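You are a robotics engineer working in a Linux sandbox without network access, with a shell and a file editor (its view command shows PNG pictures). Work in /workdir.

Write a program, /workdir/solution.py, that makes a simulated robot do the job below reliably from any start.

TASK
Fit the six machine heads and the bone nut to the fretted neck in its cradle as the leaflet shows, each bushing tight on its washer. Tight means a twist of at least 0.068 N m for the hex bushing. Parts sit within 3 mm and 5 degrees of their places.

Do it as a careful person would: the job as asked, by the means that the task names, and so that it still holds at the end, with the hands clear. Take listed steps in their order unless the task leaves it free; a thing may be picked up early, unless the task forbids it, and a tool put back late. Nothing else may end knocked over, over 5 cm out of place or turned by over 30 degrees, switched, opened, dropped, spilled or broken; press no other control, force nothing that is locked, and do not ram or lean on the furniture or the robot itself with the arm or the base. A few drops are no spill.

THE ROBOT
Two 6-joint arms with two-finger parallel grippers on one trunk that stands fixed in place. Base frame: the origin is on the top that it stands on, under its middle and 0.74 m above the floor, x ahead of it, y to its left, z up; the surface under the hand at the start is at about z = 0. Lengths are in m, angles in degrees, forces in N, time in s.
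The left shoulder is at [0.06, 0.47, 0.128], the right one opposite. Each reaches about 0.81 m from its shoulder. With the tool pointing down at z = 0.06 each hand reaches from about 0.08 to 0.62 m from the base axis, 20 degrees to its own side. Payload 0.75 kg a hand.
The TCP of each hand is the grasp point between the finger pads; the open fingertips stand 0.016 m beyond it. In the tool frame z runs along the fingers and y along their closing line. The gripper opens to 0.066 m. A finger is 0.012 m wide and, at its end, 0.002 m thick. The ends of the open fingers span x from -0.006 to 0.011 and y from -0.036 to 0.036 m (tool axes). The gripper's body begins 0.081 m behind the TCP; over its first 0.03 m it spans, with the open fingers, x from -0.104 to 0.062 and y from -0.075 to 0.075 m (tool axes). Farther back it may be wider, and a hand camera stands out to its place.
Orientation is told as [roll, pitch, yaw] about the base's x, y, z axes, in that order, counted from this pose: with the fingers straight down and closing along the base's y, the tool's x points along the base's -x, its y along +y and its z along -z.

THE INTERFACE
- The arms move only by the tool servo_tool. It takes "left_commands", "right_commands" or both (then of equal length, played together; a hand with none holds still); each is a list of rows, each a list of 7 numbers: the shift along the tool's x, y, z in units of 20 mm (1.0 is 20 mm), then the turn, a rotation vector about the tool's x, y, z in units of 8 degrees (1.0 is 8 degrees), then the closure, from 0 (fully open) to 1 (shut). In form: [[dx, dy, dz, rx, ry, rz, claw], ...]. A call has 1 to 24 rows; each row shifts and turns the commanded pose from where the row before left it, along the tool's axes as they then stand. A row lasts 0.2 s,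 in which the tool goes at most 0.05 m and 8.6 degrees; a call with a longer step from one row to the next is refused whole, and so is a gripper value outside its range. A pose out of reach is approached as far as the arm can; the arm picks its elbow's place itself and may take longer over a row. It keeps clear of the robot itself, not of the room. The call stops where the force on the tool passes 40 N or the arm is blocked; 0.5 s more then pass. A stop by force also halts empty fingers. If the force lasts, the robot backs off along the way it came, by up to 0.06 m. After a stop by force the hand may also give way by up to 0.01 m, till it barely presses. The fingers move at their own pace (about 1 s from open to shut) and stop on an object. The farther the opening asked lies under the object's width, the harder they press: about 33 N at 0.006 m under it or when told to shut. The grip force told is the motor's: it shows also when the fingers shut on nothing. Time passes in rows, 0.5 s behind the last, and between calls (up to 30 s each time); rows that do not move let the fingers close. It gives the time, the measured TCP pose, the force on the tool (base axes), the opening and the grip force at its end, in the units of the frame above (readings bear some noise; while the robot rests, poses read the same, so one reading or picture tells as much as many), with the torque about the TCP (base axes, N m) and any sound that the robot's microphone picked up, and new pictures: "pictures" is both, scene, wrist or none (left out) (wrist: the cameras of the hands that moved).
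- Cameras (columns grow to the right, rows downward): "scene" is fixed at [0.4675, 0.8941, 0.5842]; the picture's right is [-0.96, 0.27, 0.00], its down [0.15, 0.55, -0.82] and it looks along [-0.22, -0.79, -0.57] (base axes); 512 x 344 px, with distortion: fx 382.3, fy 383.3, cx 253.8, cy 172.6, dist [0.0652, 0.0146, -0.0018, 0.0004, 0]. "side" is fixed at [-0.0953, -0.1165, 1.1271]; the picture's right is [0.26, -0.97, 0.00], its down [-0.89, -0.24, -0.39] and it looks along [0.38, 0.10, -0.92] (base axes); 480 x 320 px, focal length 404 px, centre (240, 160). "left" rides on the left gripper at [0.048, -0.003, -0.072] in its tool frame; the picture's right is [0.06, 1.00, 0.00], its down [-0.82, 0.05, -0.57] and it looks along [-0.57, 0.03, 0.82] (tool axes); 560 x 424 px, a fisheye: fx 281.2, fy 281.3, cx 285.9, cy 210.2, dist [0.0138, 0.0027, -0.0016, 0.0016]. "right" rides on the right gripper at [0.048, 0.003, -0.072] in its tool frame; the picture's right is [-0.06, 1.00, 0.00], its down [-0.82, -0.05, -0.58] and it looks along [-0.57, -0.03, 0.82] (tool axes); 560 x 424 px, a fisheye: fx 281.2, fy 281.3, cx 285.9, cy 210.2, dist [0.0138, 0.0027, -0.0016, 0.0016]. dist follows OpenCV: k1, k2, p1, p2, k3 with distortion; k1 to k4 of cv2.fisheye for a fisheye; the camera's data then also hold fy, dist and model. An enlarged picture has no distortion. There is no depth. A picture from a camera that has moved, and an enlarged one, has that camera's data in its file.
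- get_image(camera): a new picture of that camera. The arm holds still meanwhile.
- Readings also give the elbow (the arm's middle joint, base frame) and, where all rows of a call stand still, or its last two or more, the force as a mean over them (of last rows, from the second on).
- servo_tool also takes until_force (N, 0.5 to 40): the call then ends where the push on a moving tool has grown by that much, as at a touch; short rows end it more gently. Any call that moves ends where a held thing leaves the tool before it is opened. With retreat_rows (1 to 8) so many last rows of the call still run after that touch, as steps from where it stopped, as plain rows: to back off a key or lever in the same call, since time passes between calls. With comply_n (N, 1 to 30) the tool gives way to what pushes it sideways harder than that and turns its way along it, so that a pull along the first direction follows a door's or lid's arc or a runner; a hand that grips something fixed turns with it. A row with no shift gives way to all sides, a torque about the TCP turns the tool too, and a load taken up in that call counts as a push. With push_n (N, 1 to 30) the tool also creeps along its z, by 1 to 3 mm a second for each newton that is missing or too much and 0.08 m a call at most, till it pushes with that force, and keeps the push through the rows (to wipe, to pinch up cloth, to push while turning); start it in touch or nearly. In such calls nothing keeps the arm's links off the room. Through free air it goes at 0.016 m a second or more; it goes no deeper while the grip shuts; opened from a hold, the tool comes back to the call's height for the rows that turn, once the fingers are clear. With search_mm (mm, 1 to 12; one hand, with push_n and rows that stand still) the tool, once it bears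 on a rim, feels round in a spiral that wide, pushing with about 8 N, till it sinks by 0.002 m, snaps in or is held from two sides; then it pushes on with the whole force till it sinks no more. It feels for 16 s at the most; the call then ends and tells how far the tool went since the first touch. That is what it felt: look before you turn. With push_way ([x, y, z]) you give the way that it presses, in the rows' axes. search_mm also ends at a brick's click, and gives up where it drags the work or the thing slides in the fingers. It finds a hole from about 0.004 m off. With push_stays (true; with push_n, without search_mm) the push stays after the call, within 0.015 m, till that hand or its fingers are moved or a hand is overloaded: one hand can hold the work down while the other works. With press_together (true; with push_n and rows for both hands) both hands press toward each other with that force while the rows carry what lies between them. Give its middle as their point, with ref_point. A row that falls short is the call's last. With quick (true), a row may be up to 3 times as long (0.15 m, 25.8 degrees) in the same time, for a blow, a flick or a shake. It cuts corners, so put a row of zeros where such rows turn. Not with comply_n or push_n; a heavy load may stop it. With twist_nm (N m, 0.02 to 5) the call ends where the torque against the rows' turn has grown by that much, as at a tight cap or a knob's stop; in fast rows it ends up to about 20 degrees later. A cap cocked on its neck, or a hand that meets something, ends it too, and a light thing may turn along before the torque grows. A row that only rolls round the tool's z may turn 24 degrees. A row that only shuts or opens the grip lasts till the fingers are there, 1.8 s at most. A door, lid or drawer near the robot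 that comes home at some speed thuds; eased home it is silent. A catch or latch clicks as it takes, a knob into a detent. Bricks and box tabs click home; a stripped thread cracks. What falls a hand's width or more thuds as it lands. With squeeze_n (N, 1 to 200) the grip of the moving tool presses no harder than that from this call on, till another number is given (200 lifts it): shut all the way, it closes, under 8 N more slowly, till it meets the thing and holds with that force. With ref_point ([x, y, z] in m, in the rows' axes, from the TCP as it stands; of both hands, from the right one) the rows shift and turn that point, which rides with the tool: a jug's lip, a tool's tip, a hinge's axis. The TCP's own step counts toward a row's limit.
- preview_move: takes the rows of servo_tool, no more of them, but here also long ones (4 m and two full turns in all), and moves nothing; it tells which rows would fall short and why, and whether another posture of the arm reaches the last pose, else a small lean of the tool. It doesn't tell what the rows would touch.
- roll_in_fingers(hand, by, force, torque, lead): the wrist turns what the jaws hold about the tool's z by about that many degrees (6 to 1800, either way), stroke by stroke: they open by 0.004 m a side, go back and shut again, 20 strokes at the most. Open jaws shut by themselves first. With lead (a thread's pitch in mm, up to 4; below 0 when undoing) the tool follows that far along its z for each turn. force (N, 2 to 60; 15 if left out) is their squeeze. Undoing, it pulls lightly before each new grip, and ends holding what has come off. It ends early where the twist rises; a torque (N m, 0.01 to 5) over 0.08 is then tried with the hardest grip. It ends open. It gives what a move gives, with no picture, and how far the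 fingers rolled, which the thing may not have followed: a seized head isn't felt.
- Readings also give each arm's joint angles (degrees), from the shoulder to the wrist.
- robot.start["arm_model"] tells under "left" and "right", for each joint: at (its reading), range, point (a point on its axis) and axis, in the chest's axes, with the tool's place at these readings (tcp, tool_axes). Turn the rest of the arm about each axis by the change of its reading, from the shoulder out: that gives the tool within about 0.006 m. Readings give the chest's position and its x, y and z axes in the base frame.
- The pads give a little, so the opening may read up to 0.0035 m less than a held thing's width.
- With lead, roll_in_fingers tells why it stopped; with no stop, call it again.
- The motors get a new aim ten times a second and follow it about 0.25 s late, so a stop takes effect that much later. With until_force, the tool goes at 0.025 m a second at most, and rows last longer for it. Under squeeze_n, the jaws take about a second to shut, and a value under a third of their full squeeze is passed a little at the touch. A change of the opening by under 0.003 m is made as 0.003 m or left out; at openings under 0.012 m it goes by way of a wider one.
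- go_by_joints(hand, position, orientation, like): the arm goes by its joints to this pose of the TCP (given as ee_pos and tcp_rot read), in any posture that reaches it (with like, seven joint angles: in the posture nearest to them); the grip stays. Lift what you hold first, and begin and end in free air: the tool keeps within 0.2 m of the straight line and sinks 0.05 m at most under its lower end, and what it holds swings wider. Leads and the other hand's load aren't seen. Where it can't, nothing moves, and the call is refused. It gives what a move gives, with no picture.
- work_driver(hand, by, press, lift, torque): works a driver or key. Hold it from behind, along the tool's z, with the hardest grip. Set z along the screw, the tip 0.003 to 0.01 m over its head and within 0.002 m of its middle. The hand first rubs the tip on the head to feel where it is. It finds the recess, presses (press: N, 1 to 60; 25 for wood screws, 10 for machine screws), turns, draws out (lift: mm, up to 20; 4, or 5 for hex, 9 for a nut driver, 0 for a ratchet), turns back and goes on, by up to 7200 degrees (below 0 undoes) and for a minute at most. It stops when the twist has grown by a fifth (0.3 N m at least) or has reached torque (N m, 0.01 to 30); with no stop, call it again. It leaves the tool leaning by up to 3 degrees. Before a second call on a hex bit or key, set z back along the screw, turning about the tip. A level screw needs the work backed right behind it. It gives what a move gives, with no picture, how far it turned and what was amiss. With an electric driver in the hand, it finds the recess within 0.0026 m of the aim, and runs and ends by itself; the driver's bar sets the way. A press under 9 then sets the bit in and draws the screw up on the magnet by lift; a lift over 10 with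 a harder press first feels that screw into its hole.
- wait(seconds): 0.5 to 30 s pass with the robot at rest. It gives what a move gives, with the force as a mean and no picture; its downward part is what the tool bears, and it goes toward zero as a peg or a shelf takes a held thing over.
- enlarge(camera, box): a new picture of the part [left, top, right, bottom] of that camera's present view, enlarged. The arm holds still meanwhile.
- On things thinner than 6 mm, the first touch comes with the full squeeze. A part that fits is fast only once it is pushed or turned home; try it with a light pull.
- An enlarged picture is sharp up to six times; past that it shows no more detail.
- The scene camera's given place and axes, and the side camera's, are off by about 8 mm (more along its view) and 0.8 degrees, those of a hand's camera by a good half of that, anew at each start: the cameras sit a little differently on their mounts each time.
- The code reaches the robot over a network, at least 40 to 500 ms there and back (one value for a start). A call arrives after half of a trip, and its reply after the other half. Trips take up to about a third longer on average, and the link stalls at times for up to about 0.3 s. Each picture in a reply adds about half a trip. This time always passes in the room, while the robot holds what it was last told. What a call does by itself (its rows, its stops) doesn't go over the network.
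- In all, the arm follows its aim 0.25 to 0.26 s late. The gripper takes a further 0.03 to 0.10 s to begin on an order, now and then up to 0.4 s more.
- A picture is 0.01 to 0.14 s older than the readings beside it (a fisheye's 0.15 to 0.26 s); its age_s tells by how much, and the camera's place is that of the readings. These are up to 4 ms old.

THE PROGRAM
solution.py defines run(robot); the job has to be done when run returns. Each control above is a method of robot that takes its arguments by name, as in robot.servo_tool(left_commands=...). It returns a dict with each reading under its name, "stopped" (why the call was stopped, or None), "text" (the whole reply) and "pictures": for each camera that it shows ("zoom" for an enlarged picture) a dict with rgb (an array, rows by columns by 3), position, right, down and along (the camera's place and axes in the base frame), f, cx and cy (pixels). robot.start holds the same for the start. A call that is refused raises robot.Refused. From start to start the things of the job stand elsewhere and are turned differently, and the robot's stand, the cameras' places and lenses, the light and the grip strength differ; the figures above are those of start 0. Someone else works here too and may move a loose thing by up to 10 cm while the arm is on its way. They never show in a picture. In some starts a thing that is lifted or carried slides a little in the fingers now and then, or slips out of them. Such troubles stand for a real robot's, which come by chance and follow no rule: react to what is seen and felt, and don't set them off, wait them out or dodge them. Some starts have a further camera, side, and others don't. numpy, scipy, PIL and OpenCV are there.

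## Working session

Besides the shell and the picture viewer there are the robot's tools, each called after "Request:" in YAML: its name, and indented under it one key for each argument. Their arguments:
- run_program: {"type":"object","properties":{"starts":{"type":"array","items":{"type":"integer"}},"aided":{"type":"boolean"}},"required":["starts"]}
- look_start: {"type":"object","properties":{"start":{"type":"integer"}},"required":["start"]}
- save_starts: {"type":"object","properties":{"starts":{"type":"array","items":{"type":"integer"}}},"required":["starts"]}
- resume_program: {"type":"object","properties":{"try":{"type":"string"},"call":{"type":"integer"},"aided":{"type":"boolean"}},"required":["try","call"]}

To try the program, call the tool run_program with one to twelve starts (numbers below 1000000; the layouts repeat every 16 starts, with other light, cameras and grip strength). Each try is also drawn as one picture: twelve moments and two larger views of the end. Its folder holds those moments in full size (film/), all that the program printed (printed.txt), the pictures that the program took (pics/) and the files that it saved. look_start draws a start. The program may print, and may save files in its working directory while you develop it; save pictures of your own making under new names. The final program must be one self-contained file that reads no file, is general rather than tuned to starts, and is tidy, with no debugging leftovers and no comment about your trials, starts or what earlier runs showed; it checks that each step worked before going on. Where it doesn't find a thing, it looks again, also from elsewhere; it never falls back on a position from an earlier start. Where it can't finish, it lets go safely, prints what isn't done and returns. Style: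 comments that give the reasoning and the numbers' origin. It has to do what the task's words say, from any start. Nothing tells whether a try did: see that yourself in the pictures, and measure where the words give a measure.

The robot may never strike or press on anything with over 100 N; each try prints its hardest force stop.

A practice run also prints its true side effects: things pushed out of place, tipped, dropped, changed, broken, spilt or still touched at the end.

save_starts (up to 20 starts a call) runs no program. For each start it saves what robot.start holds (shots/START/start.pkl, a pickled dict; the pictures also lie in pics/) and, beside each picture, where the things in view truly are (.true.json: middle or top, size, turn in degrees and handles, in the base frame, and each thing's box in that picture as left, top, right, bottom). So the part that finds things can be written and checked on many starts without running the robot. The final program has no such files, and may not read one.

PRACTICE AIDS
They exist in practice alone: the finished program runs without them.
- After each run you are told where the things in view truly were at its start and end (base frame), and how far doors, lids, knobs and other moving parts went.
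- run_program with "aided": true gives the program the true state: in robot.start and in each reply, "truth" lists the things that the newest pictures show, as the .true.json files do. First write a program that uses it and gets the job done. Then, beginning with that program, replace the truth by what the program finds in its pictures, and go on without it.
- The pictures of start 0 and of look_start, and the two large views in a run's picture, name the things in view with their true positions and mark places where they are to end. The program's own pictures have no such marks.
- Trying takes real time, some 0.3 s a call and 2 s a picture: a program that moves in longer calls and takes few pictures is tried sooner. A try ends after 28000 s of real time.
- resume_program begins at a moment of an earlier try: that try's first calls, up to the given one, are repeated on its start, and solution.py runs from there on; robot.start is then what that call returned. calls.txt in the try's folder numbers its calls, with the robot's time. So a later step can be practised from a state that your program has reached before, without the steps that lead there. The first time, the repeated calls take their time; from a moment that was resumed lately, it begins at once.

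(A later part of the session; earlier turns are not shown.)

Request:
run_program:
  starts: [0,1,4,7,8,9]

```text
start 0: the program ran to its end; ended at 80 s after 62 calls; force stops 0; side effects: none; picture: runs/011_start0/film.png
truly, at the start (base frame, m): fretted maple neck middle [0.416, -0.225, 0.014], turned -88.0 degrees; slotted bone nut middle [0.093, -0.011, 0.005], turned 179.0 degrees; machine head middle [0.268, 0.453, 0.02], turned -42.0 degrees; dished washer middle [0.447, 0.347, 0.018], turned -90.0 degrees; machine head middle [0.271, 0.231, 0.02], turned 109.0 degrees; dished washer middle [0.447, 0.313, 0.018], turned -90.0 degrees; machine head middle [0.375, 0.199, 0.02], turned 161.0 degrees; dished washer middle [0.447, 0.279, 0.018], turned -90.0 degrees; machine head middle [0.289, 0.293, 0.02], turned 32.0 degrees; dished washer middle [0.447, 0.245, 0.018], turned -90.0 degrees; machine head middle [0.628, 0.414, 0.02], turned 7.0 degrees; dished washer middle [0.447, 0.211, 0.018], turned -90.0 degrees; machine head middle [0.206, 0.298, 0.02], turned -131.0 degrees; dished washer middle [0.447, 0.177, 0.018], turned -90.0 degrees; hex bushing middle [0.612, 0.224, 0.005], turned -87.0 degrees; hex bushing middle [0.552, 0.236, 0.005], turned 71.0 degrees
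truly, at the end (base frame, m): fretted maple neck middle [0.416, -0.225, 0.014], turned -88.0 degrees; slotted bone nut middle [0.093, -0.011, 0.005], turned 179.0 degrees; machine head middle [0.268, 0.453, 0.02], turned -42.0 degrees; dished washer middle [0.447, 0.347, 0.018], turned -90.0 degrees; machine head middle [0.271, 0.231, 0.02], turned 109.0 degrees; dished washer middle [0.447, 0.313, 0.018], turned -90.0 degrees; machine head middle [0.375, 0.199, 0.02], turned 161.0 degrees; dished washer middle [0.447, 0.279, 0.018], turned -90.0 degrees; machine head middle [0.289, 0.293, 0.02], turned 32.0 degrees; dished washer middle [0.447, 0.245, 0.018], turned -90.0 degrees; machine head middle [0.628, 0.414, 0.02], turned 7.0 degrees; dished washer middle [0.447, 0.211, 0.018], turned -90.0 degrees; machine head middle [0.206, 0.298, 0.02], turned -131.0 degrees; dished washer middle [0.447, 0.177, 0.018], turned -90.0 degrees; hex bushing middle [0.612, 0.224, 0.005], turned -87.0 degrees; hex bushing middle [0.552, 0.236, 0.005], turned 71.0 degrees
79.3 [0, 0, 0] ['nest', 'neck', 'strip', 'leaflet', 'wall']

start 1: the program ran to its end; ended at 78 s after 61 calls; force stops 0; side effects: none; picture: runs/011_start1/film.png
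truly, at the start (base frame, m): fretted maple neck middle [0.403, -0.222, 0.014], turned -90.0 degrees; slotted bone nut middle [0.125, 0.094, 0.005], turned -167.0 degrees; machine head middle [0.142, 0.223, 0.02], turned 67.0 degrees; dished washer middle [0.457, 0.355, 0.018], turned -90.0 degrees; machine head middle [0.489, 0.092, 0.02], turned 51.0 degrees; dished washer middle [0.457, 0.321, 0.018], turned -90.0 degrees; machine head middle [0.363, 0.271, 0.02], turned 170.0 degrees; dished washer middle [0.457, 0.287, 0.018], turned -90.0 degrees; machine head middle [0.588, 0.198, 0.02], turned 140.0 degrees; dished washer middle [0.457, 0.253, 0.018], turned -90.0 degrees; machine head middle [0.222, 0.335, 0.02], turned -15.0 degrees; dished washer middle [0.457, 0.219, 0.018], turned -90.0 degrees; machine head middle [0.59, 0.334, 0.02], turned -104.0 degrees; dished washer middle [0.457, 0.185, 0.018], turned -90.0 degrees; hex bushing middle [0.369, 0.421, 0.005], turned -93.0 degrees; hex bushing middle [0.338, 0.36, 0.005], turned 23.0 degrees
truly, at the end (base frame, m): fretted maple neck middle [0.403, -0.222, 0.014], turned -90.0 degrees; slotted bone nut middle [0.125, 0.094, 0.005], turned -167.0 degrees; machine head middle [0.142, 0.223, 0.02], turned 67.0 degrees; dished washer middle [0.457, 0.355, 0.018], turned -90.0 degrees; machine head middle [0.489, 0.092, 0.02], turned 51.0 degrees; dished washer middle [0.457, 0.321, 0.018], turned -90.0 degrees; machine head middle [0.363, 0.271, 0.02], turned 170.0 degrees; dished washer middle [0.457, 0.287, 0.018], turned -90.0 degrees; machine head middle [0.588, 0.198, 0.02], turned 140.0 degrees; dished washer middle [0.457, 0.253, 0.018], turned -90.0 degrees; machine head middle [0.222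, 0.335, 0.02], turned -15.0 degrees; dished washer middle [0.457, 0.219, 0.018], turned -90.0 degrees; machine head middle [0.59, 0.334, 0.02], turned -104.0 degrees; dished washer middle [0.457, 0.185, 0.018], turned -90.0 degrees; hex bushing middle [0.369, 0.421, 0.005], turned -93.0 degrees; hex bushing middle [0.338, 0.36, 0.005], turned 23.0 degrees
77.8 [0, 0, 0] ['nest', 'neck', 'strip', 'leaflet', 'wall']

start 4: the program ran to its end; ended at 79 s after 63 calls; force stops 0; side effects: none; picture: runs/011_start4/film.png
truly, at the start (base frame, m): fretted maple neck middle [0.424, -0.221, 0.014], turned -92.0 degrees; slotted bone nut middle [0.505, 0.04, 0.005], turned 128.0 degrees; machine head middle [0.505, 0.41, 0.02], turned 30.0 degrees; dished washer middle [0.474, 0.338, 0.018], turned -96.0 degrees; machine head middle [0.614, 0.184, 0.02], turned 66.0 degrees; dished washer middle [0.47, 0.304, 0.018], turned -96.0 degrees; machine head middle [0.313, 0.292, 0.02], turned -94.0 degrees; dished washer middle [0.466, 0.27, 0.018], turned -96.0 degrees; machine head middle [0.366, 0.45, 0.02], turned -136.0 degrees; dished washer middle [0.463, 0.236, 0.018], turned -96.0 degrees; machine head middle [0.655, 0.364, 0.02], turned 21.0 degrees; dished washer middle [0.459, 0.202, 0.018], turned -96.0 degrees; machine head middle [0.302, 0.4, 0.02], turned -156.0 degrees; dished washer middle [0.455, 0.169, 0.018], turned -96.0 degrees; hex bushing middle [0.15, 0.251, 0.005], turned 63.0 degrees; hex bushing middle [0.581, 0.226, 0.005], turned -55.0 degrees
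truly, at the end (base frame, m): fretted maple neck middle [0.424, -0.221, 0.014], turned -92.0 degrees; slotted bone nut middle [0.505, 0.04, 0.005], turned 128.0 degrees; machine head middle [0.505, 0.41, 0.02], turned 30.0 degrees; dished washer middle [0.474, 0.338, 0.018], turned -96.0 degrees; machine head middle [0.614, 0.184, 0.02], turned 66.0 degrees; dished washer middle [0.47, 0.304, 0.018], turned -96.0 degrees; machine head middle [0.313, 0.292, 0.02], turned -94.0 degrees; dished washer middle [0.466, 0.27, 0.018], turned -96.0 degrees; machine head middle [0.366, 0.45, 0.02], turned -136.0 degrees; dished washer middle [0.463, 0.236, 0.018], turned -96.0 degrees; machine head middle [0.655, 0.364, 0.02], turned 21.0 degrees; dished washer middle [0.459, 0.202, 0.018], turned -96.0 degrees; machine head middle [0.302, 0.4, 0.02], turned -156.0 degrees; dished washer middle [0.455, 0.169, 0.018], turned -96.0 degrees; hex bushing middle [0.15, 0.251, 0.005], turned 63.0 degrees; hex bushing middle [0.581, 0.226, 0.005], turned -55.0 degrees
79.2 [0, 0, 0] ['nest', 'neck', 'strip', 'leaflet', 'wall']

start 7: the program ran to its end; ended at 77 s after 62 calls; force stops 0; side effects: none; picture: runs/011_start7/film.png
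truly, at the start (base frame, m): fretted maple neck middle [0.432, -0.206, 0.014], turned -90.0 degrees; slotted bone nut middle [0.544, 0.131, 0.005], turned 18.0 degrees; machine head middle [0.209, 0.386, 0.02], turned 180.0 degrees; dished washer middle [0.457, 0.355, 0.018], turned -90.0 degrees; machine head middle [0.541, 0.432, 0.02], turned 57.0 degrees; dished washer middle [0.457, 0.321, 0.018], turned -90.0 degrees; machine head middle [0.424, 0.444, 0.02], turned -100.0 degrees; dished washer middle [0.457, 0.287, 0.018], turned -90.0 degrees; machine head middle [0.351, 0.283, 0.02], turned -50.0 degrees; dished washer middle [0.457, 0.253, 0.018], turned -90.0 degrees; machine head middle [0.158, 0.246, 0.02], turned 17.0 degrees; dished washer middle [0.457, 0.219, 0.018], turned -90.0 degrees; machine head middle [0.33, 0.214, 0.02], turned -125.0 degrees; dished washer middle [0.457, 0.185, 0.018], turned -90.0 degrees; hex bushing middle [0.584, 0.289, 0.005], turned 32.0 degrees; hex bushing middle [0.105, 0.31, 0.005], turned -111.0 degrees
truly, at the end (base frame, m): fretted maple neck middle [0.432, -0.206, 0.014], turned -90.0 degrees; slotted bone nut middle [0.544, 0.131, 0.005], turned 18.0 degrees; machine head middle [0.209, 0.386, 0.02], turned 180.0 degrees; dished washer middle [0.457, 0.355, 0.018], turned -90.0 degrees; machine head middle [0.541, 0.432, 0.02], turned 57.0 degrees; dished washer middle [0.457, 0.321, 0.018], turned -90.0 degrees; machine head middle [0.424, 0.444, 0.02], turned -100.0 degrees; dished washer middle [0.457, 0.287, 0.018], turned -90.0 degrees; machine head middle [0.351, 0.283, 0.02], turned -50.0 degrees; dished washer middle [0.457, 0.253, 0.018], turned -90.0 degrees; machine head middle [0.158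, 0.246, 0.02], turned 17.0 degrees; dished washer middle [0.457, 0.219, 0.018], turned -90.0 degrees; machine head middle [0.33, 0.214, 0.02], turned -125.0 degrees; dished washer middle [0.457, 0.185, 0.018], turned -90.0 degrees; hex bushing middle [0.584, 0.289, 0.005], turned 32.0 degrees; hex bushing middle [0.105, 0.31, 0.005], turned -111.0 degrees
76.4 [0, 0, 0] ['nest', 'neck', 'strip', 'leaflet', 'wall']

start 8: the program ran to its end; ended at 41 s after 30 calls; force stops 0; side effects: none; picture: runs/011_start8/film.png
truly, at the start (base frame, m): fretted maple neck middle [0.41, -0.144, 0.014], turned -91.0 degrees; slotted bone nut middle [0.506, 0.047, 0.005], turned -102.0 degrees; machine head middle [0.374, 0.557, 0.02], turned 63.0 degrees; dished washer middle [0.457, 0.455, 0.018], turned -90.0 degrees; machine head middle [0.32, 0.285, 0.02], turned 98.0 degrees; dished washer middle [0.457, 0.421, 0.018], turned -90.0 degrees; machine head middle [0.451, 0.568, 0.02], turned -84.0 degrees; dished washer middle [0.457, 0.387, 0.018], turned -90.0 degrees; machine head middle [0.323, 0.391, 0.02], turned -13.0 degrees; dished washer middle [0.457, 0.353, 0.018], turned -90.0 degrees; machine head middle [0.174, 0.527, 0.02], turned -179.0 degrees; dished washer middle [0.457, 0.319, 0.018], turned -90.0 degrees; machine head middle [0.242, 0.292, 0.02], turned -15.0 degrees; dished washer middle [0.457, 0.285, 0.018], turned -90.0 degrees; hex bushing middle [0.573, 0.386, 0.005], turned -92.0 degrees; hex bushing middle [0.554, 0.526, 0.005], turned 46.0 degrees
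truly, at the end (base frame, m): fretted maple neck middle [0.41, -0.144, 0.014], turned -91.0 degrees; slotted bone nut middle [0.506, 0.047, 0.005], turned -102.0 degrees; machine head middle [0.374, 0.557, 0.02], turned 63.0 degrees; dished washer middle [0.457, 0.455, 0.018], turned -90.0 degrees; machine head middle [0.32, 0.285, 0.02], turned 98.0 degrees; dished washer middle [0.457, 0.421, 0.018], turned -90.0 degrees; machine head middle [0.451, 0.568, 0.02], turned -84.0 degrees; dished washer middle [0.457, 0.387, 0.018], turned -90.0 degrees; machine head middle [0.323, 0.391, 0.02], turned -13.0 degrees; dished washer middle [0.457, 0.353, 0.018], turned -90.0 degrees; machine head middle [0.174, 0.527, 0.02], turned -179.0 degrees; dished washer middle [0.457, 0.319, 0.018], turned -90.0 degrees; machine head middle [0.242, 0.292, 0.02], turned -15.0 degrees; dished washer middle [0.457, 0.285, 0.018], turned -90.0 degrees; hex bushing middle [0.573, 0.386, 0.005], turned -92.0 degrees; hex bushing middle [0.554, 0.526, 0.005], turned 46.0 degrees
40.4 [6, 6, 1] ['nest']

start 9: the program ran to its end; ended at 81 s after 64 calls; force stops 0; side effects: none; picture: runs/011_start9/film.png
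truly, at the start (base frame, m): fretted maple neck middle [0.42, -0.292, 0.014], turned -92.0 degrees; slotted bone nut middle [0.423, 0.101, 0.005], turned 2.0 degrees; machine head middle [0.233, 0.376, 0.02], turned -1.0 degrees; dished washer middle [0.463, 0.358, 0.018], turned -90.0 degrees; machine head middle [0.315, 0.268, 0.02], turned 123.0 degrees; dished washer middle [0.463, 0.324, 0.018], turned -90.0 degrees; machine head middle [0.255, 0.266, 0.02], turned -5.0 degrees; dished washer middle [0.462, 0.29, 0.018], turned -90.0 degrees; machine head middle [0.476, 0.421, 0.02], turned 105.0 degrees; machine head middle [0.348, 0.202, 0.02], turned -42.0 degrees; machine head middle [0.339, 0.343, 0.02], turned -34.0 degrees; hex bushing middle [0.688, 0.28, 0.005], turned 126.0 degrees; hex bushing middle [0.558, 0.242, 0.005], turned 75.0 degrees; hex bushing middle [0.521, 0.466, 0.005], turned -102.0 degrees; hex bushing middle [0.139, 0.019, 0.005], turned 88.0 degrees; hex bushing middle [0.308, 0.46, 0.005], turned -160.0 degrees
truly, at the end (base frame, m): fretted maple neck middle [0.42, -0.292, 0.014], turned -92.0 degrees; slotted bone nut middle [0.423, 0.101, 0.005], turned 2.0 degrees; machine head middle [0.233, 0.376, 0.02], turned -1.0 degrees; dished washer middle [0.463, 0.358, 0.018], turned -90.0 degrees; machine head middle [0.315, 0.268, 0.02], turned 123.0 degrees; dished washer middle [0.463, 0.324, 0.018], turned -90.0 degrees; machine head middle [0.255, 0.266, 0.02], turned -5.0 degrees; dished washer middle [0.462, 0.29, 0.018], turned -90.0 degrees; machine head middle [0.476, 0.421, 0.02], turned 105.0 degrees; dished washer middle [0.462, 0.256, 0.018], turned -90.0 degrees; machine head middle [0.348, 0.202, 0.02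], turned -42.0 degrees; dished washer middle [0.462, 0.222, 0.018], turned -90.0 degrees; machine head middle [0.339, 0.343, 0.02], turned -34.0 degrees; dished washer middle [0.462, 0.188, 0.018], turned -90.0 degrees; hex bushing middle [0.688, 0.28, 0.005], turned 126.0 degrees; hex bushing middle [0.558, 0.242, 0.005], turned 75.0 degrees
80.3 [0, 0, 0] ['nest', 'neck', 'strip', 'leaflet', 'wall']
```

```bash
cd /workdir; cat runs/011_start8/log.txt; cat runs/011_start4/log.txt | cut -c1-200; grep -h spot runs/011_start*/log.txt | awk '{print}' | grep -v ' 0\.[89][0-9] \| 1\.[0-9][0-9] [0-9]* \[' | head -30
```

```text
[9 8] large nest 0.63 0.91 [277.8  136.01  23.96] 0.16
[11 10] nest left (200, -60, 0, 15) 0.96 [8.37 3.85 4.55] 3.36 #1
[13 12] nest left (200, -60, 25, 30) 0.89 [-2.37  0.23  2.52] 0.62 #2
[15 15] nest left (200, -130, 0, 15) 0.93 [ 1.05 -1.49  0.6 ] 1.11 #3
[17 17] nest left (200, -150, 25, 30) 0.85 [0.74 0.2  1.54] 0.64 #4
[19 21] nest left (330, -60, 0, 50) 0.90 [-0.18  0.14  0.14] 0.41 #5
[21 25] nest left (200, 20, 25, 30) 0.79 [ 0.38 -1.57  0.47] 0.49 #6
[23 27] nest left (200, 60, 0, 15) 0.95 [-0.51  0.04 -0.68] 0.71 #7
[25 32] nest left (200, -60, -30, 28) 0.96 [ 0.42 -0.52 -0.83] 0.21 #8
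[25 32] offsets [ 0.15 -0.17  0.75  3.29  0.36 -0.59]
[28 38] nest right (200, 60, 20, 30) 0.93 [  6.06 -20.44  -7.71] 3.45 #9
[30 40] nest right (330, 60, 10, 40) 0.92 [ 1.91 -1.54  0.1 ] 0.25 #10
[30 40] offsets [ 0.44  0.44 -1.07  1.62 -2.53 -0.75]
[30 40] FAILED the right camera does not show the nest
[9 8] large nest 0.72 0.94 [287.62  34.89  26.23] -2.14
[11 10] nest left (200, -60, 0, 15) 0.93 [ 6.39  7.52 -1.03] 1.10 #1
[13 12] nest left (200, -60, 25, 30) 0.86 [-2.99  0.4   0.59] 1.76 #2
[15 15] nest left (200, -130, 0, 15) 0.91 [-1.08  0.07  0.24] 0.68 #3
[17 17] nest left (200, -150, 25, 30) 0.80 [ 1.43 -0.23  2.59] 0.86 #4
[19 21] nest left (330, -60, 0, 50) 0.87 [ 0.02 -0.7   1.86] 0.09 #5
[21 25] nest left (200, 20, 25, 30) 0.76 [ 1.    0.22 -0.17] 0.74 #6
[23 27] nest left (200, 60, 0, 15) 0.94 [-1.19 -1.19 -0.09] 0.29 #7
[23 27] offsets [-0.39 -0.17  0.06  0.97  0.73 -2.72]
[26 33] nest right (200, 0, 0, 25) 0.92 [ 8.43 -7.18 -0.11] 3.11 #8
[28 36] nest right (200, 60, 0, 25) 0.92 [-0.6   0.22 -1.5 ] 0.17 #9
[30 38] nest right (200, 60, 20, 30) 0.92 [0.52 1.63 0.11] 0.47 #10
[32 42] nest right (200, 130, 10, 30) 0.89 [-0.1   0.53  0.39] 0.65 #11
[34 45] nest right (330, 60, 10, 40) 0.92 [ 0.31 -0.41  0.35] 0.22 #12
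[34 45] offsets [-0.1   0.07 -0.46  1.5  -0.4  -3.04]
[38 50] spot white [558.66 129.07   6.  ] nut 0.87 114 [552.94 138.5   22.42] -0.02 #13
[39 50] spot white [506.68  41.65   6.  ] machine head 0.33 238 [501.46  37.74  13.97] -0.29 #14
[40 50] spot white [297.22 296.91   6.  ] machine head 0.43 118 [314.4  290.25  14.19] -0.26 #15
[41 50] spot white [599.12 197.07   6.  ] machine head 0.88 284 [624.06 181.87   0.73] 1.00 #16
[42 50] spot white [327.42 290.2    6.  ] machine head 0.89 156 [297.76 295.94   0.1 ] 1.00 #17
[43 50] spot white [303.02 384.36   6.  ] machine head 0.88 98 [294.24 413.89  -0.4 ] 1.00 #18
[44 50] spot white [372.64 438.19   6.  ] machine head 0.84 112 [354.35 462.84  -0.5 ] 1.00 #19
[45 50] spot brass [299.63 246.99   6.  ] bushing 0.90 62 [299.66 248.04   4.96] 0.12 #20
[46 50] spot brass [370.34 182.28   6.  ] bushing 0.92 104 [369.15 182.67   6.39] 0.12 #21
[47 50] spot brass [579.01 228.86   6.  ] bushing 0.92 90 [578.92 231.74   4.61] 0.11 #22
[47 50] lookout #23
[50 61] spot brass [146.59 249.05   6.  ] bushing 0.89 56 [146.67 249.11   5.1 ] 0.13 #24
[51 61] spot white [503.11  39.42   6.  ] machine head 0.26 212 [526.2   50.68  11.89] -0.23 #25
[52 61] spot brass [214.34 334.81   6.  ] bushing 0.98 34 [216.84 336.29   5.03] 0.16 #26
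[52 61] lookout #27
[54 66] lookout #28
[57 68] spot white [496.92 428.27   6.  ] machine head 0.84 299 [508.81 400.45   1.9 ] 1.00 #29
[58 68] spot white [651.65 383.96   6.  ] machine head 0.83 271 [657.7  354.48   2.  ] 1.00 #30
[58 68] lookout #31
[60 72] lookout #32
[60 72] large neck 0.88 0.91 [431.02  25.91  -0.44] -1.18
[60 72] large strip 0.90 0.89 [481.62 252.5    1.51] -5.74
[60 72] large leaflet 1.00 0.71 [549.57 126.59  -0.59] 0.09
[60 72] wall 742.25 [(np.float64(0.74), 755), (np.float64(0.84), 764), (np.float64(0.84), 764), (np.float64(0.85), 765), (np.float64(0.47), 791), (np.float64(0.37), 786), (np.float64(0.4), 800)]
[63 79] spot brass [ 505.71 -101.95    6.  ] bushing 0.94 81 [ 508.33 -102.76    5.88] 0.12 #33
[63 79] lookout #34
[38 53] spot white [293.44 281.64   6.  ] nut 0.68 57 [299.9  269.18  21.21] 0.01 #13
[49 63] spot white [ 91.76 -11.42   6.  ] machine head 0.49 171 [87.29 -5.83 12.99] -0.23 #23
[50 63] spot white [194.52 310.39   6.  ] machine head 0.55 119 [210.89 285.92   0.55] 1.00 #24
[55 70] spot white [257.02 445.86   6.  ] machine head 0.40 226 [278.92 462.78   0.55] 1.00 #28
[38 51] spot white [358.42 283.78   6.  ] nut 0.66 71 [367.92 271.35  20.69] -0.01 #13
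[54 69] spot white [145.19 217.21   6.  ] machine head 0.40 190 [117.82 236.47  -0.74] 1.00 #27
[56 69] spot white [172.57 510.76   6.  ] machine head 0.28 132 [152.58 530.1   12.68] -0.27 #29
[39 50] spot white [506.68  41.65   6.  ] machine head 0.33 238 [501.46  37.74  13.97] -0.29 #14
[40 50] spot white [297.22 296.91   6.  ] machine head 0.43 118 [314.4  290.25  14.19] -0.26 #15
[51 61] spot white [503.11  39.42   6.  ] machine head 0.26 212 [526.2   50.68  11.89] -0.23 #25
[38 51] spot white [325.06 224.53   6.  ] nut 0.63 67 [331.42 219.69  20.16] 0.01 #13
[39 51] spot white [343.38 278.65   6.  ] nut 0.55 64 [346.83 264.07  21.25] -0.01 #14
[48 62] spot white [163.58 234.1    6.  ] machine head 0.43 129 [169.85 262.24  12.79] -0.26 #22
[54 68] spot white [178.35 509.55   6.  ] machine head 0.31 130 [159.51 531.27  12.89] -0.30 #27
[38 51] spot white [339.73 191.84   6.  ] nut 0.60 100 [346.39 194.45  21.2 ] -0.03 #13
[39 51] spot white [327.81 272.21   6.  ] machine head 0.55 132 [342.36 265.99  13.3 ] -0.24 #14
[41 51] spot white [332.08 331.67   6.  ] machine head 0.49 118 [337.65 357.35  10.11] -0.01 #16
[55 68] spot brass [247.58 520.1    6.  ] bushing 0.53 51 [245.36 519.7    5.15] 0.16 #28
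```

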